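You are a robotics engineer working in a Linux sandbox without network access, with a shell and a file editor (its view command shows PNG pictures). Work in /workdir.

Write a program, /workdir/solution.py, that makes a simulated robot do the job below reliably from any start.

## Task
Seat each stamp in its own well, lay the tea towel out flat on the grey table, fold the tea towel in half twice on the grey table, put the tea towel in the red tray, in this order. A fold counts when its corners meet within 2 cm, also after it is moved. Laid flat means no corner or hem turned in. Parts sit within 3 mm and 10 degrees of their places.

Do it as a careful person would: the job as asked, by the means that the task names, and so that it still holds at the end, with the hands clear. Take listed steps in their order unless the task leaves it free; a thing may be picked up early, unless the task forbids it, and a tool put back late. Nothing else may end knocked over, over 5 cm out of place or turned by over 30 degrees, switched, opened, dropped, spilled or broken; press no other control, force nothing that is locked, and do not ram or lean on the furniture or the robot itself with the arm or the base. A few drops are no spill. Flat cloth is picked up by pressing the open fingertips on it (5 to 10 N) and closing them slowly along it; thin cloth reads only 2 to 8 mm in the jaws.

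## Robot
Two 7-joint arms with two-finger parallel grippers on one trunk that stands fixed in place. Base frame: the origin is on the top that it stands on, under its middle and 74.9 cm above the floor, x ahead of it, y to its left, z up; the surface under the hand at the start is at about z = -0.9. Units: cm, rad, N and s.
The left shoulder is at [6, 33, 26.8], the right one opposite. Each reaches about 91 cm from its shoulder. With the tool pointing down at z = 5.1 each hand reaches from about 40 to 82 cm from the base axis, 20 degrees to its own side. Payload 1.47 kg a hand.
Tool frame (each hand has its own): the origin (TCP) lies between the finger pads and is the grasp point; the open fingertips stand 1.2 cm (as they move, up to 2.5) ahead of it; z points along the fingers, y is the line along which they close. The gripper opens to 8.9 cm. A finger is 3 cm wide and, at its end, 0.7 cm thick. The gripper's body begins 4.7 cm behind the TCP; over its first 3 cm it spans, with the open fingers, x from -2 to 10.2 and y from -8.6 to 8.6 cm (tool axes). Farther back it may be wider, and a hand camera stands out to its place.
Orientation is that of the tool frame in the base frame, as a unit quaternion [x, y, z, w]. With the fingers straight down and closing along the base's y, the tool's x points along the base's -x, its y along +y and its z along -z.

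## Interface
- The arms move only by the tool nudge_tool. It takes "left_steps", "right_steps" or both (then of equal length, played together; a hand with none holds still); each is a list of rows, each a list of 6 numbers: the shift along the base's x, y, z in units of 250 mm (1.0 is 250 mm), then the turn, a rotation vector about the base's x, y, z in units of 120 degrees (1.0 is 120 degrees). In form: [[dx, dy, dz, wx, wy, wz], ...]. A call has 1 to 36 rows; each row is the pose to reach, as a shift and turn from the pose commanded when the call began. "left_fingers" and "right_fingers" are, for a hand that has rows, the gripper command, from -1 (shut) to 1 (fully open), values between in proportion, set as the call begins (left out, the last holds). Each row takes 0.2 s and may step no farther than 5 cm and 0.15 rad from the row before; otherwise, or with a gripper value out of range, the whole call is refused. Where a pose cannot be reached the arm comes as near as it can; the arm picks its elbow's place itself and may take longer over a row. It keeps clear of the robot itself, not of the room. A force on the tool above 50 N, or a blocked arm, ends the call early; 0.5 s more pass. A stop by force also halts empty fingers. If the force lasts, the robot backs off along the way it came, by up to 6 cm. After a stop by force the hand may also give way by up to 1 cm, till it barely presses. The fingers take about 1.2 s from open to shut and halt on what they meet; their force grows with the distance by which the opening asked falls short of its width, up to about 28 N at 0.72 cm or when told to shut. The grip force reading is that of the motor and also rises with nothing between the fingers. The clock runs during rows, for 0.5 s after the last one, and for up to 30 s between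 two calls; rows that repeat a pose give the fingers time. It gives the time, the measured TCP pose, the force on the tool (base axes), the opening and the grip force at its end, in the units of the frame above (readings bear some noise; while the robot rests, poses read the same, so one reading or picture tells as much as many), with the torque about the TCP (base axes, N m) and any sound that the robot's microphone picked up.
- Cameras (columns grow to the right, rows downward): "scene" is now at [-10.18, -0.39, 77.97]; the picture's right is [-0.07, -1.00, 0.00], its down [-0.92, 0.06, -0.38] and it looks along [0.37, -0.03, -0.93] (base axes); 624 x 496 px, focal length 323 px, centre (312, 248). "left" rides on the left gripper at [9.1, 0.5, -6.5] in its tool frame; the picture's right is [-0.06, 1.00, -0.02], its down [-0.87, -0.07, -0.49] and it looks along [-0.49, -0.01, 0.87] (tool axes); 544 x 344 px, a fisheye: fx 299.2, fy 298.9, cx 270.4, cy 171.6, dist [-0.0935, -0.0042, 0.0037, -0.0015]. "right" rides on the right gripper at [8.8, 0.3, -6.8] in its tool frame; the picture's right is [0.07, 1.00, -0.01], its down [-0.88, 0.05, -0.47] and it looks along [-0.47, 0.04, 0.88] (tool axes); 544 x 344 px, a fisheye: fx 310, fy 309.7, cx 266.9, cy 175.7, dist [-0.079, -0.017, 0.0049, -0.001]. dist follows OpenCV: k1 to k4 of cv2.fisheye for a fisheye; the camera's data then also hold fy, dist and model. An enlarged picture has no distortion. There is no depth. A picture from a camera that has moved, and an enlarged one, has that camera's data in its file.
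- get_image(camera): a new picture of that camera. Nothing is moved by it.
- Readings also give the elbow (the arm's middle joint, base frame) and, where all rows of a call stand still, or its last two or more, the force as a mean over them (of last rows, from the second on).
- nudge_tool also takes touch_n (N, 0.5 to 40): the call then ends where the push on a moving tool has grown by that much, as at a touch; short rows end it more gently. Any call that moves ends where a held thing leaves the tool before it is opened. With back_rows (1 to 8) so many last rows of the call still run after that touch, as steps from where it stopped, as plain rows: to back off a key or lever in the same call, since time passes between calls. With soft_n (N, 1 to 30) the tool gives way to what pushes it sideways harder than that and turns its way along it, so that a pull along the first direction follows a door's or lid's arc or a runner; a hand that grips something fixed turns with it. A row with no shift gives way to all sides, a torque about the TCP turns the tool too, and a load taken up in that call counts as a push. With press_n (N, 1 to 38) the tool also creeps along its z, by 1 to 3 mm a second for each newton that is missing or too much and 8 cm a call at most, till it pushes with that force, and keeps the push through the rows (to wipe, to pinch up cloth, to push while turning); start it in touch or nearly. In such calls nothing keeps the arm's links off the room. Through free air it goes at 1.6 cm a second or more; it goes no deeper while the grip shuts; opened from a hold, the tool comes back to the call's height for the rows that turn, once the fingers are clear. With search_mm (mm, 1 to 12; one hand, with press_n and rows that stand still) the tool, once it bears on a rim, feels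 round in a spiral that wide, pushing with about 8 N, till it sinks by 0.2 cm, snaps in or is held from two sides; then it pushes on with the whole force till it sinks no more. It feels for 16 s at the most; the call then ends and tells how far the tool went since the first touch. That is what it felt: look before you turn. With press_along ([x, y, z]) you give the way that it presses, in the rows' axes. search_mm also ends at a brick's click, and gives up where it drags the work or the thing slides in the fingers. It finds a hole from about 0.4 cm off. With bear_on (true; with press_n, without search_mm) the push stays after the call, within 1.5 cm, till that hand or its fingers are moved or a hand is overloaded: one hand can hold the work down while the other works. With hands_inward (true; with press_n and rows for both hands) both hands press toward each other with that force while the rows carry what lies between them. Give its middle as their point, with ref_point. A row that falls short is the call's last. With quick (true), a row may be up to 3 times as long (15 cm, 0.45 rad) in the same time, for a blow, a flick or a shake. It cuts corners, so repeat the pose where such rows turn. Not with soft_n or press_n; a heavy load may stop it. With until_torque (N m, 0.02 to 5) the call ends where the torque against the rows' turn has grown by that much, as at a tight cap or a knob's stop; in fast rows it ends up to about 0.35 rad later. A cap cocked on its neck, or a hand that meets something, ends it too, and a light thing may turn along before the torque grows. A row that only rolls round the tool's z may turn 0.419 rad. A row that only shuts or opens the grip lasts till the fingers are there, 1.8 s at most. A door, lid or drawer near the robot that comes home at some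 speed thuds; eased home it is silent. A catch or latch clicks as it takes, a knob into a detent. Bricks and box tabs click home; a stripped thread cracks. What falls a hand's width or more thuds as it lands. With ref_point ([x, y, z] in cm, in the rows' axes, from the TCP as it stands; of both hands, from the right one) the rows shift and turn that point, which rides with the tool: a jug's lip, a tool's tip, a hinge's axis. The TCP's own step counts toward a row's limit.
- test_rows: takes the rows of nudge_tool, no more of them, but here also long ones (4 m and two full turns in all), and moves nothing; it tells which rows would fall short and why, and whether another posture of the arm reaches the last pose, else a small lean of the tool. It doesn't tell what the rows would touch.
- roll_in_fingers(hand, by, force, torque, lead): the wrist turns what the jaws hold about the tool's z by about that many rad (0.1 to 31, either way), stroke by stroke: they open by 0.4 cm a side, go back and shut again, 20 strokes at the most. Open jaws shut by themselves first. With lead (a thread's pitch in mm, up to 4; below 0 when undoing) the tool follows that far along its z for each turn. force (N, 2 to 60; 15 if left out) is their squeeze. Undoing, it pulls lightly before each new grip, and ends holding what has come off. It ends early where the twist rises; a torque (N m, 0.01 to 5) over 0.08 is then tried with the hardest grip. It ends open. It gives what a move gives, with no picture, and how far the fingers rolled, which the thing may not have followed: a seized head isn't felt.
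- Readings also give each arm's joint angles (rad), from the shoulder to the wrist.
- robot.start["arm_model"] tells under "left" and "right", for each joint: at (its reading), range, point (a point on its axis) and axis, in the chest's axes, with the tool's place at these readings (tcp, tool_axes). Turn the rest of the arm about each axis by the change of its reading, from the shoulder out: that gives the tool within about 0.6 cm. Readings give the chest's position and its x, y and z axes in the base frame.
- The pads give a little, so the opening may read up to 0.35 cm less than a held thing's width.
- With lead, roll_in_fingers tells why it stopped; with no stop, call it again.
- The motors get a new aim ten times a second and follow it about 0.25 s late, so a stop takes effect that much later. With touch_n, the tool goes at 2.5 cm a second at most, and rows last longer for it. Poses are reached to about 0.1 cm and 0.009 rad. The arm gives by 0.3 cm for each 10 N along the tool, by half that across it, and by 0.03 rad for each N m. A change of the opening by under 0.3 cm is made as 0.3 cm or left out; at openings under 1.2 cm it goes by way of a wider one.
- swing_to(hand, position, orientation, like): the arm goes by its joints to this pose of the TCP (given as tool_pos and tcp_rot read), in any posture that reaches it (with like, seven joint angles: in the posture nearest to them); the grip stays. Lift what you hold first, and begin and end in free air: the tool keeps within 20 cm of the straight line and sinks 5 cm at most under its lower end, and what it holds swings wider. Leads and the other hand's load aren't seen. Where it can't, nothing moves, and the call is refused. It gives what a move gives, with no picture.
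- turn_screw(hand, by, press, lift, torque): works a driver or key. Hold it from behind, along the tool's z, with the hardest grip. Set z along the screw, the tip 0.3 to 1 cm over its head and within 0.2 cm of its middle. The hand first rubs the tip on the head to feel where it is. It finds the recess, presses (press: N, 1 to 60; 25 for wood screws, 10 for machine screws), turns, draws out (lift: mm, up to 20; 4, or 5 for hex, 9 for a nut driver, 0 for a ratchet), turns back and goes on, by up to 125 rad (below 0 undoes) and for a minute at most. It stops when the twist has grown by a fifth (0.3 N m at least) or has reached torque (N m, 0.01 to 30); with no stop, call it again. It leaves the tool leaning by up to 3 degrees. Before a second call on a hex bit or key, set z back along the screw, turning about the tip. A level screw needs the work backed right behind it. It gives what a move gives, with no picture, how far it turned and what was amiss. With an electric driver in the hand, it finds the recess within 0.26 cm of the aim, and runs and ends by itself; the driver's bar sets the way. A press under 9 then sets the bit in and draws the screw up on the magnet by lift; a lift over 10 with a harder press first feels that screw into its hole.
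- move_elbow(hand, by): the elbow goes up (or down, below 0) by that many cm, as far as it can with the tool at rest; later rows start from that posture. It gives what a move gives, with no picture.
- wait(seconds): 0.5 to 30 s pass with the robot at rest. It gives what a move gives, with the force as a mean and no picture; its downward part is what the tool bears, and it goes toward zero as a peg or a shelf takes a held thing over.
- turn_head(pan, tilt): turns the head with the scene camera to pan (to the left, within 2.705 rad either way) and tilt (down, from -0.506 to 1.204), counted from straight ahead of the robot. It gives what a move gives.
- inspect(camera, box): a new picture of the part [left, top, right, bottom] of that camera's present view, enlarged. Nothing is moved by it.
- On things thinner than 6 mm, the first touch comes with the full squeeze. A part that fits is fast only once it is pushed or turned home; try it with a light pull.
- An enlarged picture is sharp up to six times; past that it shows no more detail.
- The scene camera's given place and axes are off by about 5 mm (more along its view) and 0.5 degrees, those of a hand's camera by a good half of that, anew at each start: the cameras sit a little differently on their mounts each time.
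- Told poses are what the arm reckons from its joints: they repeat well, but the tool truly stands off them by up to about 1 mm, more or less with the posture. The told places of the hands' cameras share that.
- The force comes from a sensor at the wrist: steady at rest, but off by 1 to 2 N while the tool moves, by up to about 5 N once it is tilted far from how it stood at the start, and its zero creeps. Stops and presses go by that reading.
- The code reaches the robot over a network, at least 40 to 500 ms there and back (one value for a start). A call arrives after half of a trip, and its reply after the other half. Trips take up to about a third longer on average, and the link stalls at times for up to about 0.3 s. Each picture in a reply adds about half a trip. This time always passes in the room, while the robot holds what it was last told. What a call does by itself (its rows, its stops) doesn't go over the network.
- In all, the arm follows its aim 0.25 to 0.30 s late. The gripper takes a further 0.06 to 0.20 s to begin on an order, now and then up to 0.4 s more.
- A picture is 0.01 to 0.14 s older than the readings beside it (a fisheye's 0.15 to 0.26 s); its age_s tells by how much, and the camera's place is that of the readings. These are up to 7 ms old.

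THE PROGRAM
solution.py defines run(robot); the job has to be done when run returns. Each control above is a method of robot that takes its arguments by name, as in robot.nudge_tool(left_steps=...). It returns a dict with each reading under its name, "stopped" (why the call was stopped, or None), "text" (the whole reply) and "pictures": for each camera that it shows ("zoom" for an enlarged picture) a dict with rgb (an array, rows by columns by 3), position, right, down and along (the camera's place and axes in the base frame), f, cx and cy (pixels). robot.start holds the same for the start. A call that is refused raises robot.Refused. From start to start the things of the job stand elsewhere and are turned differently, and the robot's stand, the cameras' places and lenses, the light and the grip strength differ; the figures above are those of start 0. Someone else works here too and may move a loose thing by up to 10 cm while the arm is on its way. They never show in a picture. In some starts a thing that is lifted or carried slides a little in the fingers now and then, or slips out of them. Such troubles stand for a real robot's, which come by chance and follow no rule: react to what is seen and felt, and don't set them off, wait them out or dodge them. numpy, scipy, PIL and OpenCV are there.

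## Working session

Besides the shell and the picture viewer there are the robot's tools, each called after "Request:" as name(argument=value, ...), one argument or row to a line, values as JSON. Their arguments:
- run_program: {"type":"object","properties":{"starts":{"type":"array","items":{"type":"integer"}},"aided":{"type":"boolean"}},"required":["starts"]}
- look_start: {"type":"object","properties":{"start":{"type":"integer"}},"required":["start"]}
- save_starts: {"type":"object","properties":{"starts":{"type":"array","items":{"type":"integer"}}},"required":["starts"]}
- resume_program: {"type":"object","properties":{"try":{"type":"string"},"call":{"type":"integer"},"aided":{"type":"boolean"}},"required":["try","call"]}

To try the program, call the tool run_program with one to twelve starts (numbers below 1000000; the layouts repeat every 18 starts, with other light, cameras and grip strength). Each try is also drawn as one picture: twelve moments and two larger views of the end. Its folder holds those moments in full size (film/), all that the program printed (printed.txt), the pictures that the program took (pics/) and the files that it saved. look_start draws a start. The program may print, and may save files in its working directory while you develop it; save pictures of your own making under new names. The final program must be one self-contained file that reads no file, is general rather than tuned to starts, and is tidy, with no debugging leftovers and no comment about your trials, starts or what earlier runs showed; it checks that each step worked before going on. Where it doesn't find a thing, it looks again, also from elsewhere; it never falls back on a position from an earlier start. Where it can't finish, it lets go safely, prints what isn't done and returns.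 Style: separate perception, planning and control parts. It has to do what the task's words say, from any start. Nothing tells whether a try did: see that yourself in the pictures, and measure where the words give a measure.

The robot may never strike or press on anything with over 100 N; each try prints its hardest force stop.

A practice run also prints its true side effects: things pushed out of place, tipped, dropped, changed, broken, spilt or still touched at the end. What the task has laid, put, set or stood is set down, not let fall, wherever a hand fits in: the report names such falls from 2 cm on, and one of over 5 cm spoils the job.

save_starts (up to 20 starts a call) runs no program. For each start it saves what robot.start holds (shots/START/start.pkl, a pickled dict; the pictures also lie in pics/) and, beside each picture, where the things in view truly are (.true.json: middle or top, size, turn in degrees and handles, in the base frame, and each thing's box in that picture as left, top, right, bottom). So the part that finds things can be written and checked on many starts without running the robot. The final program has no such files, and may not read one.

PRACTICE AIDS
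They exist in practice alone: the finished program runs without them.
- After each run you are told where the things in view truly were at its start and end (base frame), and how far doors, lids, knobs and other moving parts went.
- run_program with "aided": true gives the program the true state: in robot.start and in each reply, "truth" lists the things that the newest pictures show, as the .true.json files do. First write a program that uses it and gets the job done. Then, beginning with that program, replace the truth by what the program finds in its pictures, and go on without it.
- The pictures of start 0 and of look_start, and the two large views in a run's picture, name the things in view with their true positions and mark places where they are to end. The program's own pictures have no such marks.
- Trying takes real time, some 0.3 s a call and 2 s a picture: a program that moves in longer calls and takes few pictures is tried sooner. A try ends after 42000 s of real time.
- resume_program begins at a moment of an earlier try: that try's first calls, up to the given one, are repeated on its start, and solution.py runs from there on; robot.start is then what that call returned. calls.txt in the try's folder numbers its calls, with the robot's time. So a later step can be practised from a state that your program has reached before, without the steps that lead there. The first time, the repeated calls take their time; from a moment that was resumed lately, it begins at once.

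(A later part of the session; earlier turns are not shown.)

```bash
cd /workdir && cat src/a_base.py src/b_see.py
```

```text
"""Seat the stamps, then lay out, fold twice and put away the tea towel.

Units are cm, rad and N in the robot's base frame. The file has four parts: geometry and
control, perception, planning, and the steps of the job.
"""
from collections import namedtuple
from contextlib import suppress
from copy import copy

import cv2
import numpy as np
from scipy import ndimage as ndi
from scipy.optimize import least_squares, linear_sum_assignment
from scipy.spatial.transform import Rotation

HANDS = ("left", "right")
SIDE = {"left": 1, "right": -1}
OTHER = {"left": "right", "right": "left"}
SHOULDER = {"left": np.array([6.0, 33.0]), "right": np.array([6.0, -33.0])}
FULL_OPENING = 8.9
TIP = 2.55            # the nearly shut fingertips stand this far ahead of the TCP
ELBOW_RADIUS = 5.5
ELBOW_LIMIT = 3.13    # folded farther, the arm swings its elbow out by itself
LONGEST_STRETCH = 64.2
UP = np.array([0.0, 0.0, 1.0])
# Balls that cover a hand with its camera: x, y, z in the tool frame, and the radius.
HAND_BALLS = np.array([[9, 0, -7, 3.5], [0, 3.5, -8, 4.5], [0, -3.5, -8, 4.5], [0, 0, -16, 5.5], [0, 0, -25, 5.5]])


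class Setback(Exception):
    """A step did not work out; the caller looks again and retries or gives up."""


# ======================================================================================
# Geometry
# ======================================================================================

def wrap(angle, period=2 * np.pi):
    return (angle + period / 2) % period - period / 2


def norm(v):
    return np.linalg.norm(v, axis=-1)


def unit(v):
    v = np.asarray(v, float)
    return v / np.maximum(norm(v), 1e-9)[..., None]


def cross(a, b):
    return a[..., 0] * b[..., 1] - a[..., 1] * b[..., 0]


def heading(v):
    return np.arctan2(v[1], v[0])


def direction(angle):
    return np.stack([np.cos(angle), np.sin(angle)], -1)


def turned(v, angle):
    c, s = np.cos(angle), np.sin(angle)
    return np.asarray(v, float) @ np.array([[c, s], [-s, c]])


def at(p, z):
    """The point or points p at the height z."""
    p = np.asarray(p, float)[..., :2]
    return np.concatenate([p, np.full(p.shape[:-1] + (1,), z)], -1)


def leaning(lean):
    """The rotation that swings a downward axis toward the level vector lean, by its length."""
    return Rotation.from_rotvec([lean[1], -lean[0], 0.0]).as_matrix()


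def tool_axes(yaw, lean=(0.0, 0.0)):
    """Fingers down, the camera's side toward yaw, and then leant."""
    c, s = np.cos(yaw), np.sin(yaw)
    return leaning(lean) @ np.array([[c, s, 0.0], [s, -c, 0.0], [0.0, 0.0, -1.0]])


def yaw_and_lean(axes):
    z = axes[:, 2]
    lean = unit(z[:2]) * np.arctan2(norm(z[:2]), -z[2])
    return heading(leaning(-lean) @ axes[:, 0]), lean


def tip_ahead(opening):
    """How far the fingertips stand ahead of the TCP."""
    return np.interp(opening, (3, 4, 6, FULL_OPENING), (TIP, 2.48, 2.15, 1.29))


def azimuth(hand, p):
    return heading(np.asarray(p[:2]) - SHOULDER[hand])


def reach_lean(hand, p):
    """The lean that keeps the arm off its own base when near, and off its full length when far."""
    out = p[..., :2] - SHOULDER[hand]
    nearest = np.interp(p[..., 2], (5, 17), (24, 30))
    farthest = 7.6 + np.sqrt(62.5 ** 2 - np.minimum(p[..., 2] - 2, 58) ** 2)
    return unit(out) * (norm(out) - np.clip(norm(out), nearest, farthest))[..., None] / 24


def arm_stretch(hand, tips, along):
    """How far the wrist is from the shoulder while the fingers point along that axis."""
    back = at(SHOULDER[hand], 26.8) - tips + (24.7 + TIP) * along
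    return np.hypot(back @ along, norm(np.cross(back, along)) - 7.6)


class Line(namedtuple("Line", "point normal")):
    """A line on the table, with the side that counts as positive."""

    def distance(self, points):
        return (np.asarray(points)[..., :2] - self.point) @ self.normal

    def foot(self, point, distance=0.0):
        """The nearest point that lies at that distance from the line."""
        return point + (distance - self.distance(point)) * self.normal

    def x_at(self, y):
        return self.point[0] - (y - self.point[1]) * self.normal[1] / self.normal[0]


# ======================================================================================
# Control
# ======================================================================================

Pose = namedtuple("Pose", "position yaw lean", defaults=(None, (0.0, 0.0)))


def exact_pose(hand, position, axes):
    """The pose that gives the tool just these axes, whatever lean its reach would add."""
    yaw, lean = yaw_and_lean(axes)
    return Pose(position, yaw, lean - reach_lean(hand, position))


class Linkage:
    """One arm's joints, to foresee where its elbow goes."""

    def __init__(self, model, chest):
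        self.model = {key: np.array(model[key], float) for key in ("at", "point", "axis", "tcp", "tool_axes")}
        self.chest = np.array(chest, float)

    def _pose(self, joints):
        """The tool's position and axes, the Jacobian (m and rad) and the elbow."""
        model, turn, origin, points, axes = self.model, np.eye(3), self.chest, [], []
        turns = Rotation.from_rotvec(model["axis"] * (joints - model["at"])[:, None]).as_matrix()
        for point, axis, own in zip(model["point"], model["axis"], turns):
            points.append(origin + turn @ point)
            axes.append(turn @ axis)
            origin, turn = origin + turn @ (point - own @ point), turn @ own
        tcp = origin + turn @ model["tcp"]
        jacobian = np.c_[np.cross(axes, tcp - np.array(points)) / 100, axes].T
        return tcp, turn @ model["tool_axes"].T, jacobian, points[3]

    def follow(self, joints, rows, free=1.0):
        """The joints and the elbow at each row, as the free joints make the least moves."""
        postures, elbows = [], []
        for position, axes in rows:
            for share in (0.5, 1.0, 1.0):
                tcp, now, jacobian, elbow = self._pose(joints)
                jacobian = jacobian * free
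                error = np.r_[(position - tcp) / 100, Rotation.from_matrix(axes @ now.T).as_rotvec()]
                move = jacobian.T @ np.linalg.solve(jacobian @ jacobian.T + 1e-4 * np.eye(6), error)
                joints = joints + share * move / max(1.0, norm(move) / 0.6)
            postures.append(joints)
            elbows.append(elbow)
        return np.array(postures), np.array(elbows)

    def swivelled(self, joints, row, twist):
        """The posture for the same pose of the tool in which the third joint reads twist."""
        q = joints
        guess = np.array([q[0] + q[2] - twist, q[1] * np.cos(q[2]), twist, q[3], 0.0, q[5], q[6] + q[4] * np.cos(q[5])])
        return self.follow(guess, [row] * 3, np.arange(7) != 2)[0][-1]


class Arms:
    """Moves the hands through lists of poses and keeps the newest readings."""

    def __init__(self, robot):
        self.robot = robot
        self.readings = robot.start
        self.linkages = {hand: Linkage(robot.start["arm_model"][hand], robot.start["chest position"])
                         for hand in HANDS}
        self.wall = None      # the line behind the robot that the elbows keep clear of
        self.gripping = set()

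    def call(self, name, **arguments):
        try:
            reply = getattr(self.robot, name)(**arguments)
        except self.robot.Refused as refusal:
            raise Setback(str(refusal)) from refusal
        if "left_tool_pos" in reply:
            self.readings = reply
        return reply

    def position(self, hand):
        return np.array(self.readings[hand + "_tool_pos"], float)

    def axes(self, hand):
        return Rotation.from_quat(self.readings[hand + "_tcp_rot"]).as_matrix()

    def yaw(self, hand):
        return yaw_and_lean(self.axes(hand))[0]

    def joints(self, hand):
        return np.array(self.readings[hand + "_joint angles"], float)

    def opening(self, hand):
        return self.readings[hand + "_grip_width"]

    def squeeze(self, hand):
        return self.readings[hand + "_grasp_force"]

    def force(self, hand):
        return np.array(self.readings[hand + "_wrist_force"], float)

    def span(self):
        return norm(self.position("left") - self.position("right"))

    def _state(self, hand):
        """Position, lean and yaw in one vector; the yaw counts the turns of the wrist."""
        p = self.position(hand)
        yaw, lean = yaw_and_lean(self.axes(hand))
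        wound = azimuth(hand, p) + SIDE[hand] * self.joints(hand)[6]
        return np.r_[p, lean - reach_lean(hand, p), wound + wrap(yaw - wound)]

    def _rows(self, routes, step):
        """Cut routes into short rows; the hands pass their poses at the same time."""
        rows = {hand: [self._state(hand)] for hand in routes}
        for poses in zip(*routes.values()):
            legs, effort, shares = {}, np.full(40, 1e-6), np.linspace(0, 1, 41)
            for hand, pose in zip(routes, poses):
                last, ahead = rows[hand][-1], azimuth(hand, pose.position)
                yaw = last[5] if pose.yaw is None else ahead + wrap(pose.yaw - ahead)
                legs[hand] = np.r_[pose.position, pose.lean, yaw] - last
                fine = last + np.outer(shares, legs[hand])
                fine[:, 3:5] += reach_lean(hand, fine)
                steps = np.diff(fine, axis=0)
                effort = np.max([effort, norm(steps[:, :3]) / step, norm(steps[:, 3:]) / 0.13], 0)
            effort = np.r_[0, np.cumsum(effort)]
            shares = np.interp(np.linspace(0, effort[-1], 2 + int(effort[-1]))[1:], effort, shares)
            for hand, leg in legs.items():
                rows[hand] += list(rows[hand][-1] + np.outer(shares, leg))
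        return {hand: [(r[:3], tool_axes(r[5], r[3:5] + reach_lean(hand, r))) for r in rows[hand]] for hand in rows}

    def _mind_elbow(self, hand, rows):
        """Change the arm's posture first if it has drifted or would bring the elbow near the wall."""
        linkage, joints = self.linkages[hand], self.joints(hand)
        enough = min(ELBOW_RADIUS + 3, self.wall.distance(self.readings[hand + "_elbow"]) - 0.7)

        def room(start):
            postures, elbows = linkage.follow(start, rows[1:])
            if postures[:, 3].max() > max(ELBOW_LIMIT, joints[3] + 0.01):
                return 0.0
            return min(self.wall.distance(elbows).min(), ELBOW_RADIUS + 3)

        present = room(joints)
        drifted = abs(joints[2]) > 0.7 and hand not in self.gripping and self.position(hand)[2] > 10
        if present >= enough and not drifted:
            return
        postures = [linkage.swivelled(joints, rows[0], twist) for twist in (0.0, -0.5, 0.5)]
        rooms = [room(posture) for posture in postures]
        if max(rooms + [present]) < min(enough, ELBOW_RADIUS + 1.5):
            raise Setback(f"the {hand} elbow has no room")
        if max(rooms) >= present + (0.0 if drifted else 0.5):
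            self.call("swing_to", hand=hand, position=self.position(hand).tolist(),
                      orientation=list(self.readings[hand + "_tcp_rot"]), like=postures[np.argmax(rooms)].tolist())

    def _mind_hands(self, rows):
        """Refuse rows that bring the two hands together."""
        left, right = (np.array([p + HAND_BALLS[:, :3] @ axes.T
                                 for p, axes in rows.get(hand, [(self.position(hand), self.axes(hand))])])
                       for hand in HANDS)
        gaps = (norm(left[:, :, None] - right[:, None]) - HAND_BALLS[:, 3:] - HAND_BALLS[:, 3]).min((1, 2))
        if gaps.min() < min(1.5, gaps[0] - 0.2):
            raise Setback("the hands would meet")

    def move(self, routes, step=4.5, opening=None, **options):
        """Take each hand through its pose or poses. Tells whether a touch ended the move."""
        routes = {hand: [r] if isinstance(r, Pose) else r for hand, r in routes.items()}
        rows = self._rows(routes, step)
        self._mind_hands(rows)
        for hand in rows if self.wall else ():
            self._mind_elbow(hand, rows[hand])
        while any(len(r) > 1 for r in rows.values()):
            steps = {hand: np.array([np.r_[(p - r[0][0]) / 25,
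                                           Rotation.from_matrix(m @ r[0][1].T).as_rotvec() / np.radians(120)]
                                     for p, m in r[1:37]]) for hand, r in rows.items()}
            count = min(np.argmax(np.r_[norm(s[:, 3:]) > 0.98, True]) for s in steps.values())
            stopped = self._nudge({hand: s[:count] for hand, s in steps.items()}, opening, options)
            if not stopped:
                rows = {hand: r[count:] for hand, r in rows.items()}
            elif "left the tool" in stopped and not self.gripping & set(routes):
                return self.move(routes, step, opening, **options)
            elif "touch_n" in options and "left the tool" not in stopped and "blocked" not in stopped:
                return True
            else:
                raise Setback(stopped)
        return False

    def go(self, hand, position, yaw=None, lean=(0.0, 0.0), **options):
        return self.move({hand: Pose(position, yaw, lean)}, **options)

    def shifted(self, hand, offset):
        """The hand's present pose, moved by an offset."""
        state = self._state(hand)
        return Pose(state[:3] + offset, None, state[3:5])

    def shift(self, hands, offset, **options):
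        return self.move({hand: self.shifted(hand, offset) for hand in hands}, **options)

    def stay(self, hands, opening=None, rows=1, **options):
        """Keep the hands where they are, while the fingers move or the tools press."""
        self._nudge({hand: np.zeros((rows, 6)) for hand in hands}, opening, options)

    def _nudge(self, steps, opening, options):
        arguments = {hand + "_steps": s.tolist() for hand, s in steps.items()}
        if opening is not None:
            command = float(np.clip(2 * opening / FULL_OPENING - 1, -1, 1))
            arguments.update({hand + "_fingers": command for hand in steps})
            self.gripping = self.gripping | set(steps) if opening == 0 else self.gripping - set(steps)
        return self.call("nudge_tool", **arguments, **options)["stopped"]


# ======================================================================================
# Perception: cameras
# ======================================================================================

class View:
    """A picture with its camera, a pinhole or a fisheye."""

    def __init__(self, picture):
        self.rgb = np.asarray(picture["rgb"])
        self.position = np.array(picture["position"], float)
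        self.axes = np.array([picture["right"], picture["down"], picture["along"]], float)
        self.focal = np.array([picture["f"], picture.get("fy", picture["f"])], float)
        self.centre = np.array([picture["cx"], picture["cy"]], float)
        self.dist = picture["dist"] if picture.get("model") == "fisheye" else None

    def corrected(self, error):
        """The same picture from a camera shifted and turned by error, in its own axes."""
        view = copy(self)
        view.position = self.position + error[:3] @ self.axes
        view.axes = Rotation.from_rotvec(error[3:]).as_matrix() @ self.axes
        return view

    def project(self, points):
        q = (np.asarray(points, float) - self.position) @ self.axes.T
        if self.dist is None:
            return q[..., :2] / np.maximum(q[..., 2:], 1e-3) * self.focal + self.centre
        angle = np.arctan2(norm(q[..., :2]), q[..., 2])
        bent = angle * (1 + sum(k * np.minimum(angle, 1.2) ** (2 * i + 2) for i, k in enumerate(self.dist)))
        return unit(q[..., :2]) * bent[..., None] * self.focal + self.centre

    def shows(self, points, margin=2):
        pixels = self.project(points)
        return ((pixels > margin) & (pixels < np.array(self.rgb.shape[1::-1]) - 1 - margin)).all(-1)

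    def slide(self, points, z):
        """Where the lines of sight through the points meet the height z."""
        sight = np.asarray(points, float) - self.position
        return self.position + sight * (z - self.position[2]) / sight[..., 2:]


class Cameras:
    """Takes enlarged pictures of places given in the base frame."""

    def __init__(self, arms):
        self.arms = arms
        self.whole = {}
        self.errors = {}      # how each camera is off on its mount, once that is measured
        self.greys = {}       # the table's colour as each camera sees it
        for name in ("scene",) + HANDS:
            view = self.whole[name] = View(arms.call("get_image", camera=name)["pictures"][name])
            if name in HANDS:
                view.position = (view.position - arms.position(name)) @ arms.axes(name)
                view.axes = view.axes @ arms.axes(name)

    def look(self, name, centre, reach):
        """A picture of all within reach (one figure, or one each for x and y) of centre."""
        self.arms.call("wait", seconds=0.5)       # pictures lag, so the arm must have settled
        points = centre + at(direction(np.linspace(0, 2 * np.pi, 17)) * reach, 0.0)
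        if name in HANDS:
            points = (points - self.arms.position(name)) @ self.arms.axes(name)
        whole = self.whole[name]
        pixels, size = whole.project(points), np.array(whole.rgb.shape[1::-1])
        low = np.clip(pixels.min(0), 0, size - 40)
        high = np.clip(pixels.max(0), low + 40, size)
        box = [int(v) for v in (*low, *high)]
        view = View(self.arms.call("inspect", camera=name, box=box)["pictures"]["zoom"])
        return view.corrected(self.errors.get(name, np.zeros(6)))

    def plan(self, name, centre, reach, cell):
        """The same as a plan. Wide views renew the table's colour, close ones rely on it."""
        plan = Plan(self.look(name, centre, reach), centre, reach, cell, self.greys.get(name), cell > 0.06)
        self.greys.setdefault(name, plan.grey)
        return plan


class Plan:
    """A picture laid onto a level plane: rows run along x, columns along y.

    yellow and red are colour ratios counted from the table's grey, so that shade and the
    camera's cast drop out.
    """

    def __init__(self, view, centre, reach, cell, grey=None, renew=True):
        self.view, self.cell, self.z = view, cell, centre[2]
        self.low, high = centre[:2] - reach, centre[:2] + reach
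        ticks = [np.arange(self.low[i], high[i], cell) for i in (0, 1)]
        self.xy = np.stack(np.meshgrid(*ticks, indexing="ij"), -1)
        points = at(self.xy, self.z)
        pixels = view.project(points).astype(np.float32)
        smooth = cv2.GaussianBlur(view.rgb.astype(np.float32), (0, 0), 0.6)
        self.rgb = cv2.remap(smooth, pixels[..., 0], pixels[..., 1], cv2.INTER_LINEAR)
        self.light = self.rgb.max(-1)
        self.shown = view.shows(points)
        self.seen = self.shown & (self.light > 45)
        yellow, red = chroma(self.rgb)
        self.grey = self._commonest_grey(yellow, red, grey) if renew or grey is None else grey
        self.yellow, self.red = yellow - self.grey[0], red - self.grey[1]

    def _commonest_grey(self, yellow, red, expected):
        pale = self.seen & (np.abs(yellow) < 0.4) & (np.abs(red) < 0.25) & (self.light < 250)
        if expected is not None:
            pale &= np.abs(yellow - expected[0]) < 0.022
        if pale.sum() < 200:
            return expected or (0.0, 0.0)
        counts, edges = np.histogram(yellow[pale], 160, (-0.4, 0.4))
        peak = edges[ndi.gaussian_filter1d(counts.astype(float), 1).argmax()] + 0.0025
        near = pale & (np.abs(yellow - peak) < 0.015)
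        return np.median(yellow[near]), np.median(red[near])

    def sample(self, image, points):
        index = (np.asarray(points)[..., :2] - self.low) / self.cell
        values = ndi.map_coordinates(image.astype(np.float32), index.reshape(-1, 2).T, order=1)
        return values.reshape(index.shape[:-1])

    def grown(self, mask, by):
        """The mask widened by that many cm, or narrowed if below 0."""
        if by < 0:
            return ~self.grown(~mask, -by)
        away = cv2.distanceTransform((~mask).astype(np.uint8), cv2.DIST_L2, 5)
        return away <= max(1.0, by / self.cell)

    def opened(self, mask, by):
        return self.grown(self.grown(mask, -by), by)

    def closed(self, mask, by):
        return self.grown(self.grown(mask, by), -by)

    def area(self, mask):
        return mask.sum() * self.cell ** 2

    def outline(self, mask, spacing=0.1):
        """The anticlockwise outline of the mask's largest part."""
        contours = cv2.findContours(mask.astype(np.uint8), cv2.RETR_EXTERNAL, cv2.CHAIN_APPROX_NONE)[0]
        line = max(contours, key=cv2.contourArea)[:, 0, ::-1] * self.cell + self.low
        line = ndi.gaussian_filter1d(line, 1.0, axis=0, mode="wrap")
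        return resampled(line if cross(line, np.roll(line, -1, 0)).sum() > 0 else line[::-1], spacing)

    def parts(self, mask, least, most=np.inf):
        """The mask's connected parts whose area lies between these bounds."""
        labels = ndi.label(mask)[0]
        areas = np.bincount(labels.ravel()) * self.cell ** 2
        return [labels == i for i in range(1, len(areas)) if least < areas[i] < most]

    def blurred(self, image, by):
        return cv2.GaussianBlur(image.astype(np.float32), (0, 0), by / self.cell)


def chroma(rgb):
    log = np.log(rgb + 4.0)
    return (log[..., 0] + log[..., 1]) / 2 - log[..., 2], log[..., 0] - log[..., 1]


def resampled(loop, spacing):
    loop = np.vstack([loop, loop[:1]])
    along = np.r_[0, np.cumsum(norm(np.diff(loop, axis=0)))]
    ticks = np.arange(0, along[-1], spacing)
    return np.c_[np.interp(ticks, along, loop[:, 0]), np.interp(ticks, along, loop[:, 1])]


def largest(mask, weight=None):
    labels, count = ndi.label(mask)
    if count == 0:
        return mask
    return labels == 1 + np.argmax(ndi.sum(mask if weight is None else weight, labels, range(1, count + 1)))


def hull(mask):
    if not mask.any():
        return mask
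    corners = cv2.convexHull(np.argwhere(mask)[:, ::-1].astype(np.int32))
    return cv2.fillConvexPoly(np.zeros(mask.shape, np.uint8), corners, 1) > 0


class Box(namedtuple("Box", "centre size yaw")):
    """A level rectangle; size[0] is its extent along yaw."""

    @classmethod
    def around(cls, points):
        """The least one around the points, with its yaw within 45 degrees of x."""
        centre, size, degrees = cv2.minAreaRect(np.asarray(points, np.float32))
        swapped = round(degrees / 90) % 2
        return cls(np.array(centre), np.array(size[::-1] if swapped else size),
                   np.radians(degrees - 90 * round(degrees / 90)))

    def point(self, ahead, left):
        """The point at those fractions (-1 to 1) of the half extents."""
        return self.centre + turned(self.size / 2 * (ahead, left), self.yaw)

    def lengthwise(self, about):
        """The same rectangle, with its yaw along its long side and as near as can be to about."""
        yaw = self.yaw + (np.pi / 2 if self.size[1] > self.size[0] else 0.0)
        return Box(self.centre, np.sort(self.size)[::-1], about + wrap(yaw - about, np.pi))

    def corners(self):
        return np.array([self.point(*f) for f in ((1, 1), (-1, 1), (-1, -1), (1, -1))])

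    def depth(self, points):
        """How far the points lie inside."""
        return (self.size / 2 - np.abs(turned(np.asarray(points)[..., :2] - self.centre, -self.yaw))).min(-1)

    def edge(self, ahead):
        """The far (1) or near (-1) edge, with the inside as its positive side."""
        return Line(self.point(ahead, 0), -ahead * direction(self.yaw))


# ======================================================================================
# Perception: table and tray
# ======================================================================================

TABLE_DEPTH = 79.0
EDGE_ROUNDING = 0.35      # the table's edge lies so far beyond its level top
TRAY_HEIGHT, TRAY_FLOOR = 2.9, 0.4


def bare_table(plan):
    grey = plan.seen & (np.abs(plan.yellow) < 0.03) & (np.abs(plan.red) < 0.04)
    return largest(plan.opened(plan.closed(grey, plan.cell), 0.6))


def find_table(plan):
    """The table's top, from its far edge and its ends."""
    bare = bare_table(plan)
    rim = plan.xy[bare & (np.cumsum(bare[::-1], 0)[::-1] == 1)]
    yaws = np.arange(-0.3, 0.3, 0.002)
    depths = direction(yaws) @ rim.T
    middles = np.median(depths, 1)
    best = np.exp(-((depths - middles[:, None]) / 0.4) ** 2).sum(1).argmax()
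    right, left = np.percentile(turned(plan.xy[bare], -yaws[best])[:, 1], (0.1, 99.9))
    centre = turned((middles[best] - TABLE_DEPTH / 2, (left + right) / 2), yaws[best])
    return Box(centre, np.array([TABLE_DEPTH, left - right]), yaws[best])


def with_edge_of(table, seen):
    """The table, moved so that its far edge lies where a closer picture shows it."""
    if np.abs(table.edge(1).distance(seen.corners()[[0, 3]])).max() > 3:
        return table
    aside = turned(table.centre - seen.centre, -seen.yaw)[1]
    return Box(seen.centre + turned((EDGE_ROUNDING, aside), seen.yaw), table.size, seen.yaw)


def tray_mask(plan):
    broad = plan.opened(plan.red > 0.45, 3.0)
    return plan.grown(broad, 1.6) & (plan.red > 0.3)


def find_tray(plan):
    """The outline of the tray, empty or loaded, or None: where both its floor and its rim can be."""
    for red in (largest(tray_mask(plan)), hull(largest(plan.red > 0.4))):
        red &= plan.sample(red, plan.view.slide(at(plan.xy, plan.z + TRAY_HEIGHT), plan.z)) > 0.5
        box = Box.around(plan.xy[red]) if plan.area(red) > 450 else None
        if box and 19.5 < box.size.min() < 28 and 25 < box.size.max() < 34:
            return box
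    return None


def load_of(tray, plan):
    """The outline of what lies in the tray, or None."""
    pale = largest(plan.opened(plan.closed((tray.depth(plan.xy) > 0) & plan.seen & (plan.red < 0.3), 0.4), 1.5))
    return Box.around(plan.xy[pale]).lengthwise(tray.yaw) if plan.area(pale) > 50 else None
```

```bash
cd /workdir && cat src/h_job.py src/z_run.py src/f_plan.py
```

```text
# ======================================================================================
# The job: getting to know the workplace
# ======================================================================================

TOUCH_GIVE = 0.1      # how far the arm gives at a light touch


class Bench:
    """The robot at its table, and what it has found out about both."""

    def __init__(self, robot):
        self.arms = Arms(robot)
        self.cameras = Cameras(self.arms)
        self.table = None     # its outline
        self.board = None     # the outline of the board under the stamp holder
        self.z = 0.0          # the table's height

    def over(self, p, height):
        return at(p, self.z + height)

    def park(self, hands=HANDS, aside=30):
        self.arms.move({hand: Pose(self.over((46, aside * SIDE[hand]), 24), 0.6 * SIDE[hand]) for hand in hands})

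    def overview(self, camera="scene"):
        return self.cameras.plan(camera, self.over((38, 0), 0), np.array([34, 70]), 0.25)

    def get_to_know(self):
        self.park()
        plan = self.overview()
        bare = bare_table(plan)
        if plan.area(bare) < 1000:
            raise Setback("the table is not in sight")
        self.table = find_table(plan)
        self.arms.wall = self.table.edge(-1)
        holder = find_holder(plan, (self.table.depth(plan.xy) > 9) & (plan.xy[..., 1] < 10))
        if holder:
            self.board = board_under(holder)
            bare &= self.board.depth(plan.xy) < 0
        spot = free_spot(plan, bare & (plan.xy[..., 0] > 18) & (norm(plan.xy - SHOULDER["right"]) > 22), (28, -14))
        for hand in HANDS:
            own = self.overview(hand)
            where = plan.grown(bare, -3) & own.seen & (own.light > 0.7 * np.median(own.light[bare & own.seen]))
            self.cameras.greys[hand] = tuple(np.median(chroma(own.rgb[where]), 1))
        self._feel_table("right", spot)

    def _feel_table(self, hand, spot):
        arms = self.arms
        arms.move({hand: [Pose(self.over(spot, height), azimuth(hand, spot)) for height in (14, TIP + 1.5)]}, opening=0)
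        if not arms.shift([hand], -4 * UP, step=0.2, touch_n=3):
            raise Setback("the table was not felt")
        self.z = (arms.position(hand) + TIP * arms.axes(hand)[:, 2])[2] + TOUCH_GIVE
        arms.go(hand, self.over(spot, 14), opening=FULL_OPENING)


# ======================================================================================
# The job: the stamps
# ======================================================================================

class Stamps:
    """Seats each stamp in its well, with the right hand."""

    HAND = "right"

    def __init__(self, bench):
        self.bench, self.arms, self.cameras = bench, bench.arms, bench.cameras
        self.holder = None    # its top face
        self.seated = {}      # the faces of the stamps that were seen to sit in their wells

    def run(self):
        if self.holder is None:
            self._measure_holder()
        tries, placed = dict.fromkeys(SHAPES, 0), {}
        while True:
            stamps, toppled, spare = self._survey({**placed, **self.seated})
            wells = self._inspect_holder(stamps)
            stamps.update(self.seated)
            waiting = [shape for shape in SHAPES if shape not in self.seated and tries[shape] < 7]
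            if not waiting:
                break
            shape = min(waiting, key=lambda one: (tries[one], *awkwardness(one, stamps, wells, self.holder)))
            tries[shape], placed = tries[shape] + 1, {}
            with suppress(Setback):
                if shape in stamps:
                    knobs = knobs_around(shape, stamps) + ([toppled.knob] if toppled else [])
                    placed[shape] = self._place(shape, stamps[shape], wells.get(shape), spare, knobs, tries[shape])
                else:
                    self._stand_up(self._find_toppled(toppled, stamps, tries[shape]), spare)
            self._let_go()
        if len(self.seated) < len(SHAPES):
            raise Setback("not seated: " + ", ".join(shape.name for shape in SHAPES if shape not in self.seated))

    def _view(self, target, distance, slant, reach, cell, yaw=0.0, lean=(0.0, 0.0), opening=FULL_OPENING):
        self.arms.move({self.HAND: viewpoint(self.HAND, target, distance, slant, yaw, lean)}, opening=opening)
        return self.cameras.plan(self.HAND, target, reach, cell)

    def _wide_views(self):
        """Plans of the board and then of the table around it, with the cells that lie on the table."""
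        targets = [(38, -35), (48, -52), (31, -54), (31, -35), (32, -12), (42, 6), (48, -15)]
        for target in ([self.bench.board.point(0.35, 0)] if self.bench.board else []) + targets:
            with suppress(Setback):
                plan = self._view(self.bench.over(target, 2), 36, 0.36, 23, 0.1)
                yield plan, self.bench.table.depth(plan.xy) > -1

    def _measure_holder(self):
        """See the wells from all sides; that tells where they are and how the camera sits."""
        for plan, on_table in self._wide_views():
            box = find_holder(plan, on_table)
            if not box:
                continue
            sightings = []
            for distance, yaw, lean in ((25, -1.7, (0, 0)), (22, 0, (0, 0.45)), (19, 0, (0, 0)), (32, 0, (-0.4, 0)),
                                        (22, 0, (0, -0.45)), (25, 1.7, (0, 0))):
                close = self._view(self.bench.over(box.centre, 2), distance, 0.35, 10.5, 0.04, yaw, lean)
                sightings.append((close.view, find_wells(close)))
            if sum(len(wells) > 1 for _, wells in sightings) < 4:
                continue
            error, places, misfit = calibrate(sightings)
            if misfit < 2:
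                self.cameras.errors[self.HAND] = error
                self.holder = holder_face(places, sightings, error)
                self.bench.board = board_under(box)
                return
        raise Setback("the stamp holder was not found")

    def _survey(self, stamps):
        """Where the holder and the other stamps are now, any toppled one, and a spare place to put one down."""
        looks, spare = [], None
        for plan, on_table in self._wide_views():
            if spare is None:
                box = find_holder(plan, on_table)
                if box:
                    self.holder = self.holder._replace(centre=at(box.centre, self.holder.centre[2]), yaw=box.yaw)
                    self.bench.board = board_under(box)
                grey = on_table & plan.seen & (np.abs(plan.yellow + 0.04) < 0.08) & (np.abs(plan.red) < 0.08)
                spare = free_spot(plan, plan.closed(grey, 0.3), self.bench.board.point(0.4, 0.3), 4.5)
            allowed = clear_of_towel(plan, on_table)
            stamps = find_stamps(plan, allowed, self.holder.scale, stamps)
            if len(stamps) == len(SHAPES):
                return stamps, None, spare
            looks.append((plan, allowed & self._beside_holder(plan)))
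        found = (find_toppled(plan, clear_of_stamps(plan, allowed, stamps)) for plan, allowed in looks)
        return stamps, max(filter(None, found), key=lambda toppled: toppled.score, default=None), spare

    def _beside_holder(self, plan):
        holder = Box(self.holder.centre[:2], HOLDER_SIZE * self.holder.scale, self.holder.yaw)
        return (self.bench.table.depth(plan.xy) > 0.5) & (holder.depth(plan.xy) < -1.0)

    def _inspect_holder(self, stamps):
        """Look at the holder until each well is seen empty or with its stamp seated. Gives the empty ones."""
        holder, wells, sightings = self.holder, {}, {shape: [] for shape in SHAPES}
        height = (BASE_HEIGHT - WELL_DEPTH) * holder.scale
        for yaw, lean in ((0, (0, 0)), (0, (0, 0.45)), (0, (0, -0.45)), (1.5, (0, 0))):
            plan = self._view(holder.centre, 22 + 2 * yaw, 0.3, 11, 0.04, yaw, lean)
            wells = {**find_wells(plan, holder), **wells}
            self.seated = {shape: face for shape, face in self.seated.items() if shape not in wells}
            for shape in stamps.keys() - wells.keys() - self.seated.keys():
                place = at(stamps[shape].centre, holder.centre[2] + height)
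                sightings[shape] += filter(None, [sight_stamp(Plan(plan.view, place, 3.5, 0.03, plan.grey, False), shape)])
                face = locate_stamp(shape, sightings[shape], holder.scale)
                if face and sits_in_well(face, holder):
                    self.seated[shape] = face
            if len(wells) + len(self.seated) == len(SHAPES):
                break
        return wells

    def _place(self, shape, stamp, well, spare, knobs, tries):
        """Seat the stamp; if it covers its well or does not go in, put it on the spare place. Gives where it went."""
        aside = (well or stamp)._replace(centre=at(spare, self.holder.centre[2]), lean=np.zeros(2))
        hold = self._pick(shape, stamp, well or aside)
        if not (well and self._seat(hold, well, knobs, tries)):
            self._carry(hold, aside, knobs)
        return self._held_face(hold)

    def _pick(self, shape, stamp, goal):
        """Look at the stamp from above and from the side, and take it by its knob."""
        arms, hand, scale = self.arms, self.HAND, self.holder.scale
        hold, stamp = plan_hold(hand, shape, stamp._replace(lean=np.zeros(2)), goal)
        above = sight_stamp(self._view(stamp.centre, 16, 0.2, 3.5, 0.02, hold.pose(stamp).yaw, opening=3.4), shape)
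        if above is None:
            raise Setback("the stamp has gone")
        seen = fit_face(shape, [above], match_face(shape, above, scale, PLAY, 0.5), PLAY, height=0.5, lean=0.1)
        hold, seen = plan_hold(hand, shape, seen._replace(lean=np.zeros(2)), goal)
        arms.move({hand: hold.pose(seen, 3.6)})
        stamp = locate_stamp(shape, [above, sight_stamp(self.cameras.plan(hand, seen.centre, 3.2, 0.02), shape)], scale)
        if stamp is None:
            raise Setback("the stamp has moved")
        if sits_in_well(stamp, self.holder):
            self.seated[shape] = stamp
            raise Setback("the stamp is already seated")
        hold, stamp = plan_hold(hand, shape, stamp, goal)
        arms.move({hand: hold.pose(stamp, 2.9)}, step=2, opening=2.9)
        if arms.move({hand: hold.pose(stamp)}, step=0.5, touch_n=5):
            if (self._held_face(hold).centre - stamp.centre) @ stamp.up > 0.8:
                raise Setback("the fingers met something")
        arms.stay([hand], 0)
        self._check_hold()
        return hold

    def _check_hold(self):
        if not 0.9 < self.arms.opening(self.HAND) < 2.2:
            raise Setback("the stamp is not in the fingers")

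    def _held_face(self, hold):
        return hold.face(self.arms.position(self.HAND), self.arms.axes(self.HAND), self.holder.scale)

    def _carry(self, hold, goal, knobs):
        """Take the stamp to just over the goal, as low as the other stamps allow."""
        start, rise = self._held_face(hold), BASE_HEIGHT * goal.scale + 1.3
        turn = low_detour(start.centre[:2], goal.centre[:2], knobs)
        z = max(goal.centre[2] + rise + (KNOB_HEIGHT * goal.scale if turn is None else 0), start.centre[2] + 1.2)
        way = [start._replace(centre=at(start.centre, z), lean=goal.lean), goal._replace(centre=at(goal.centre, z))]
        if turn is not None:
            way.insert(1, goal._replace(centre=at(turn, z)))
        self.arms.move({self.HAND: [hold.pose(start, 1.0)] + [hold.pose(face) for face in way] + [hold.pose(goal, rise)]},
                       step=1.8)
        self._check_hold()

    def _seat(self, hold, well, knobs, tries):
        """Lower the stamp into its well, feeling for it if it lands on the rim. Tells whether it went in."""
        def depth():
            return BASE_HEIGHT * well.scale - (self._held_face(hold).centre - well.centre) @ well.up

        self._carry(hold, well, knobs)
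        self.arms.move({self.HAND: hold.pose(well, -0.3)}, step=0.25, touch_n=3)
        self.arms.stay([self.HAND], rows=4, press_n=4, press_along=[0, 0, -1])
        touched = depth()
        if touched < 0.45 + 0.1 * tries:
            self.arms.stay([self.HAND], rows=2, press_n=6, search_mm=4, press_along=[0, 0, -1])
        return depth() > min(0.52, touched + 0.35)

    def _find_toppled(self, glimpse, stamps, tries):
        """Look closely for a stamp on its side: where one was glimpsed beside the holder, or else on the holder."""
        toppled = None
        if glimpse:
            plan = self._view(self.bench.over(glimpse.knob - 1.5 * direction(glimpse.yaw), 2), 18, 0.15, 6, 0.06)
            toppled = find_toppled(plan, clear_of_stamps(plan, self._beside_holder(plan), stamps))
        yaws = np.linspace(-2.5, 2.5, 6) + 0.25 * (tries % 3 - 1)
        toppled = toppled or find_rubber([self._view(self.holder.centre + 1.3 * UP, 26, 0.6, 11, 0.06, yaw) for yaw in yaws], stamps)
        if toppled is None:
            raise Setback("a stamp is not in sight")
        return toppled

    def _stand_up(self, toppled, spare):
        """Take a toppled stamp by its knob, and tilt the hand until the stamp settles on its foot."""
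        arms, hand, over = self.arms, self.HAND, self.bench.over
        ahead = azimuth(hand, toppled.knob)
        yaw = ahead + np.clip(wrap(toppled.yaw - ahead), -2.95, 2.95)
        arms.move({hand: [Pose(over(toppled.knob, height), yaw) for height in (14, 9)]}, opening=3.8)
        arms.shift([hand], -7 * UP, step=0.4, touch_n=3)
        arms.shift([hand], 0.1 * UP)
        arms.stay([hand], 0)
        self._check_hold()
        behind, flat = spare - (0, 1.5), (0.0, 1.33)
        arms.move({hand: [Pose(over(toppled.knob, 9)), Pose(over(spare, 9), np.pi / 2), Pose(over(behind, 7), np.pi / 2, flat)]}, step=2)
        arms.shift([hand], -4.3 * UP, step=0.3, touch_n=2)
        arms.stay([hand], 3.2, rows=4)
        arms.move({hand: [Pose(over(behind - (0, 4), 6), np.pi / 2, flat), Pose(over(behind, 14), 0.0)]}, step=3)

    def _let_go(self):
        """Set down what is still held, open and rise."""
        arms, hand = self.arms, self.HAND
        if hand in arms.gripping:
            if arms.opening(hand) > 0.5 and arms.force(hand)[2] < 1.5:
                with suppress(Setback):
                    arms.shift([hand], -7 * UP, step=0.3, touch_n=3)
            arms.stay([hand], arms.opening(hand) + 1.3)
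        arms.shift([hand], 4 * UP, step=2)



# ======================================================================================
# The job as a whole
# ======================================================================================

STEPS = ("seat the stamps", "lay the towel out flat", "fold it once", "fold it again", "put it in the tray")


class Job:
    def __init__(self, robot):
        self.bench = Bench(robot)
        self.stamps, self.tray = Stamps(self.bench), Tray(self.bench)
        self.done = 0         # how many of the steps stand done

    def work(self):
        self.bench.get_to_know()
        self.stamps.run()
        spreading, folding = Spreading(self.bench, self.tray), Folding(self.bench, self.tray)
        for attempt in range(8):
            self.done = 1
            try:
                sheet = spreading.run(attempt)
                for step in (folding.first_fold, folding.second_fold, folding.put_in_tray):
                    self.done += 1
                    sheet = step(sheet)
                self.done += 1
                return
            except Setback as setback:
                print(f"Starting over with the towel: {setback}.")
            folding.let_go()
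            with suppress(Setback):
                folding.take_from_tray()
        self.done = 1
        raise Setback("the towel could not be folded and put away")

    def check_stamps(self):
        if self.done:
            self.stamps.run()


def run(robot):
    job = Job(robot)
    for part in (job.work, job.tray.put_back, job.check_stamps, job.bench.park):
        try:
            part()
        except Setback as setback:
            print(f"Gave up: {setback}.")
    print("Not done: " + ", ".join(STEPS[job.done:]) + "." if STEPS[job.done:] else "All steps are done.")

# ======================================================================================
# Planning
# ======================================================================================

CAMERA = np.array([9.0, 0.0, -6.7])       # about where a hand's camera sits in its tool frame
GRASP_HEIGHT = TIP + 0.55                 # of the TCP over a stamp's face


def viewpoint(hand, target, distance, slant, yaw=0.0, lean=(0.0, 0.0)):
    """The pose from which the hand's camera sees the target, slant rad off the fingers' direction."""
    sight = CAMERA + distance * np.array([-np.sin(slant), 0.0, np.cos(slant)])
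    position = target - tool_axes(yaw, lean) @ sight
    for _ in range(6):
        position = (position + target - tool_axes(yaw, lean + reach_lean(hand, position)) @ sight) / 2
    return Pose(position, yaw, lean)


def free_spot(plan, free, near, enough=6.0):
    """A point with free table all around it, close to near."""
    room = ndi.distance_transform_edt(np.pad(free, 1))[1:-1, 1:-1] * plan.cell
    room = np.minimum(room, enough) - 0.1 * norm(plan.xy - near)
    return plan.xy[np.unravel_index(room.argmax(), room.shape)]


class Hold(namedtuple("Hold", "hand offset axes")):
    """The tool's position and axes as seen from the face of the stamp that it holds."""

    def pose(self, face, rise=0.0):
        """The tool's pose that has the stamp at face, or so much above it."""
        return exact_pose(self.hand, face.centre + face.axes @ (self.offset + rise * UP), face.axes @ self.axes)

    def face(self, position, axes, scale):
        """Where the stamp is while the tool stands so."""
        own = axes @ self.axes.T
        return Face(position - own @ self.offset, *yaw_and_lean(own * (1, -1, -1)), scale, 0.0)


def plan_hold(hand, shape, stamp, goal):
    """A hold that turns the wrist least and leaves the arm room at both ends, and which like yaw counts."""
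    turn = wrap(goal.yaw - stamp.yaw, shape.period)
    yaw = turn - np.clip(turn, -1.9, 1.9)
    needs = []
    for face, own in ((goal, yaw), (stamp, yaw - turn)):
        wanted = reach_lean(hand, at(face.centre[:2] - 24 * face.lean, 9.0))
        needs.append(np.clip(wanted @ direction(own), -0.25, 0.25))
    lean = direction(yaw) * max(needs, key=abs)
    hold = Hold(hand, GRASP_HEIGHT * UP, goal.axes.T @ tool_axes(yaw, goal.lean + lean))
    return hold, stamp._replace(yaw=goal.yaw - turn)


def low_detour(start, goal, knobs):
    """The turning point of a short way that takes a stamp past all knobs, or None."""
    ticks = np.arange(-12, 12.1, 1.0)
    turns = (start + goal) / 2 + np.stack(np.meshgrid(ticks, ticks), -1).reshape(-1, 2)
    turns = turns[turns[:, 0] >= min(start[0], goal[0])]
    shares = np.linspace(0, 1, 30)[:, None, None]
    ways = np.concatenate([start + (turns - start) * shares, goal + (turns - goal) * shares])
    room = np.min([np.full(len(turns), 4.4)] + [norm(ways - knob).min(0) for knob in knobs], 0)
    best = np.argmax(room - 0.02 * (norm(turns - start) + norm(turns - goal)))
    return turns[best] if room[best] > 3.6 else None


def knobs_around(shape, stamps):
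    return [face.centre[:2] for other, face in stamps.items() if other is not shape]


def awkwardness(shape, stamps, wells, holder):
    """Ranks the stamps: first a toppled one, then those that can be carried low, and near wells before far ones."""
    if shape not in stamps:
        return -1, 0.0
    if shape not in wells:
        return 2, norm(stamps[shape].centre - holder.centre)
    hemmed_in = low_detour(stamps[shape].centre[:2], wells[shape].centre[:2], knobs_around(shape, stamps)) is None
    ahead, aside = (wells[shape].centre - holder.centre) @ holder.axes[:, :2]
    return int(hemmed_in), ahead + 0.3 * abs(aside)
```

```bash
cd /workdir && for s in 72 73 74 75 76 77 78 79 80 81 82 83; do echo "== $s"; grep -h 'VICTIM\|STAND\|STOOD\|SETBACK\|STOP\|END' runs/042_start$s/log.txt | cut -c1-190 | grep -v 'STOP.*grew\|STOP.*touch' | head -14; done; tail -12 runs/042_start73/log.txt
```

```text
== 72
[3 t=0] VICTIM heart -1.2 False 5
[102 t=173]   STOP stopped in row 2 (right hand): it sank and bears again, or is held from two sides; the commanded pose is now the measured one
[127 t=218]   STOP stopped in row 2 (right hand): it sank and bears again, or is held from two sides; the commanded pose is now the measured one
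[152 t=261]   STOP stopped in row 2 (right hand): it sank and bears again, or is held from two sides; the commanded pose is now the measured one
[219 t=373] STAND 3.1 [ 49.3  -37.11] -1.34 [ 44.19 -38.61] ([48.9, -35.5, 0.8], 90, 20.0)
[229 t=403] STOOD ([44.1, -39.4, 1.5], 0, 126.0)
[262 t=466] END
== 73
[3 t=0] VICTIM round 2.6 True 3
[7 t=11] SETBACK the table is not in sight ['<module>', 'run', 'get_to_know']
[7 t=11] END Setback('the table is not in sight') Traceback (most recent call last):
== 74
[3 t=0] VICTIM triangle -0.8 True 3
[77 t=102]   STOP stopped in row 9 (right hand): the held thing left the tool; the commanded pose is now the measured one
[77 t=102] SETBACK stopped in row 9 (right hand): the held thing left the tool; the commanded pose is now the measured one ['_seat', '_carry', '_move', 'move']
[250 t=350] STAND 3.0 [ 50.8  -35.67] 0.26 [ 52.58 -23.86] ([50.5, -28.8, 2.2], 0, -82.0)
[259 t=373] STOOD ([51.5, -32.3, 1.0], 99, 179.0)
[293 t=415] STAND 3.3 [ 51.54 -34.24] -1.34 [ 46.25 -22.79] ([51.5, -32.3, 1.0], 99, 179.0)
[303 t=442] STOOD ([45.8, -23.7, 2.2], 0, 61.0)
[346 t=503]   STOP stopped in row 2 (right hand): it sank and bears again, or is held from two sides; the commanded pose is now the measured one
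[382 t=549] END
== 75
[3 t=0] VICTIM star -1.0 True 2
[230 t=356] END
== 76
[3 t=0] VICTIM heart 2.9 True 3
[80 t=135]   STOP stopped in row 2 (right hand): it sank and bears again, or is held from two sides; the commanded pose is now the measured one
[105 t=172]   STOP stopped in row 2 (right hand): it sank and bears again, or is held from two sides; the commanded pose is now the measured one
[203 t=328] STAND 15.7 [ 33.82 -35.83] 2.92 [ 47.3  -32.52] ([35.9, -36.1, 2.7], 108, -74.0)
[212 t=350] STOOD ([47.8, -32.2, 2.3], 0, 163.0)
[293 t=484] END
== 77
[3 t=0] VICTIM hexagon -2.9 True 3
[191 t=339] STAND 16.7 [ 31.71 -42.42] -2.98 [ 44.09 -36.32] ([33.5, -42.2, 2.7], 100, 83.0)
[204 t=379] STOOD ([44.1, -37.6, 1.7], 0, 64.0)
[285 t=536] END
== 78
[3 t=0] VICTIM triangle -2.6 True 3
[54 t=88]   STOP stopped in row 2 (right hand): it sank and bears again, or is held from two sides; the commanded pose is now the measured one
[122 t=192]   STOP stopped in row 10 (right hand): the held thing left the tool; the commanded pose is now the measured one
[122 t=192] SETBACK stopped in row 10 (right hand): the held thing left the tool; the commanded pose is now the measured one ['run', 'place', '_move', 'move']
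[263 t=410] SETBACK a stamp is not in sight ['run', 'run', '_find_toppled']
[312 t=484] SETBACK a stamp is not in sight ['run', 'run', '_find_toppled']
[362 t=562] SETBACK a stamp is not in sight ['run', 'run', '_find_toppled']
[412 t=638] SETBACK a stamp is not in sight ['run', 'run', '_find_toppled']
[462 t=715] SETBACK a stamp is not in sight ['run', 'run', '_find_toppled']
[510 t=789] SETBACK a stamp is not in sight ['run', 'run', '_find_toppled']
[539 t=834] SETBACK not seated: triangle ['<module>', 'run', 'run']
[539 t=834] END Setback('not seated: triangle') Traceback (most recent call last):
== 79
[3 t=0] VICTIM triangle -1.7 True 0
[94 t=156]   STOP stopped in row 2 (right hand): it sank and bears again, or is held from two sides; the commanded pose is now the measured one
[142 t=231]   STOP stopped in row 2 (right hand): it sank and bears again, or is held from two sides; the commanded pose is now the measured one
[225 t=350] END
== 80
[3 t=0] VICTIM square 1.2 False 5
[100 t=153]   STOP stopped in row 2 (right hand): it sank and bears again, or is held from two sides; the commanded pose is now the measured one
[215 t=326] STAND 2.7 [ 48.02 -38.19] 1.17 [ 44.92 -33.41] ([47.7, -39.4, 2.0], 90, 159.0)
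[224 t=350] STOOD ([44.8, -34.6, 2.4], 0, 172.0)
[256 t=394] END
== 81
[3 t=0] VICTIM hexagon 2.6 True 1
[203 t=285] END
== 82
[3 t=0] VICTIM star 2.7 True 2
[225 t=374] END
== 83
[3 t=0] VICTIM round 1.0 True 2
[77 t=126]   STOP stopped in row 2 (right hand): it sank and bears again, or is held from two sides; the commanded pose is now the measured one
[100 t=162]   STOP stopped in row 26 (right hand): the force on the tool passed its limit at 94 N (the readings are from after the stop); the commanded pose is now the measured one
[100 t=162] SETBACK stopped in row 26 (right hand): the force on the tool passed its limit at 94 N (the readings are from after the stop); the commanded pose is now the measured one ['run', 
[204 t=317]   STOP stopped in row 2 (right hand): it sank and bears again, or is held from two sides; the commanded pose is now the measured one
[234 t=353] SETBACK the stamp has moved ['place', '_place', '_pick']
[259 t=384] SETBACK the stamp has moved ['place', '_place', '_pick']
[285 t=415] SETBACK the stamp has moved ['place', '_place', '_pick']
[310 t=444] SETBACK the stamp has moved ['place', '_place', '_pick']
[335 t=476] SETBACK the stamp has moved ['place', '_place', '_pick']
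[360 t=508] SETBACK the stamp has moved ['place', '_place', '_pick']
[389 t=551] SETBACK not seated: round ['<module>', 'run', 'run']
[389 t=551] END Setback('not seated: round') Traceback (most recent call last):
[3 t=0] VICTIM round 2.6 True 3
[7 t=11] SETBACK the table is not in sight ['<module>', 'run', 'get_to_know']
[7 t=11] END Setback('the table is not in sight') Traceback (most recent call last):
  File "solution.py", line 2252, in run
    b.get_to_know()
    ~~~~~~~~~~~~~^^
  File "solution.py", line 2176, in g
    r = f(self, *a, **k)
  File "solution.py", line 1298, in get_to_know
    raise Setback("the table is not in sight")
<run_path>.Setback: the table is not in sight
```

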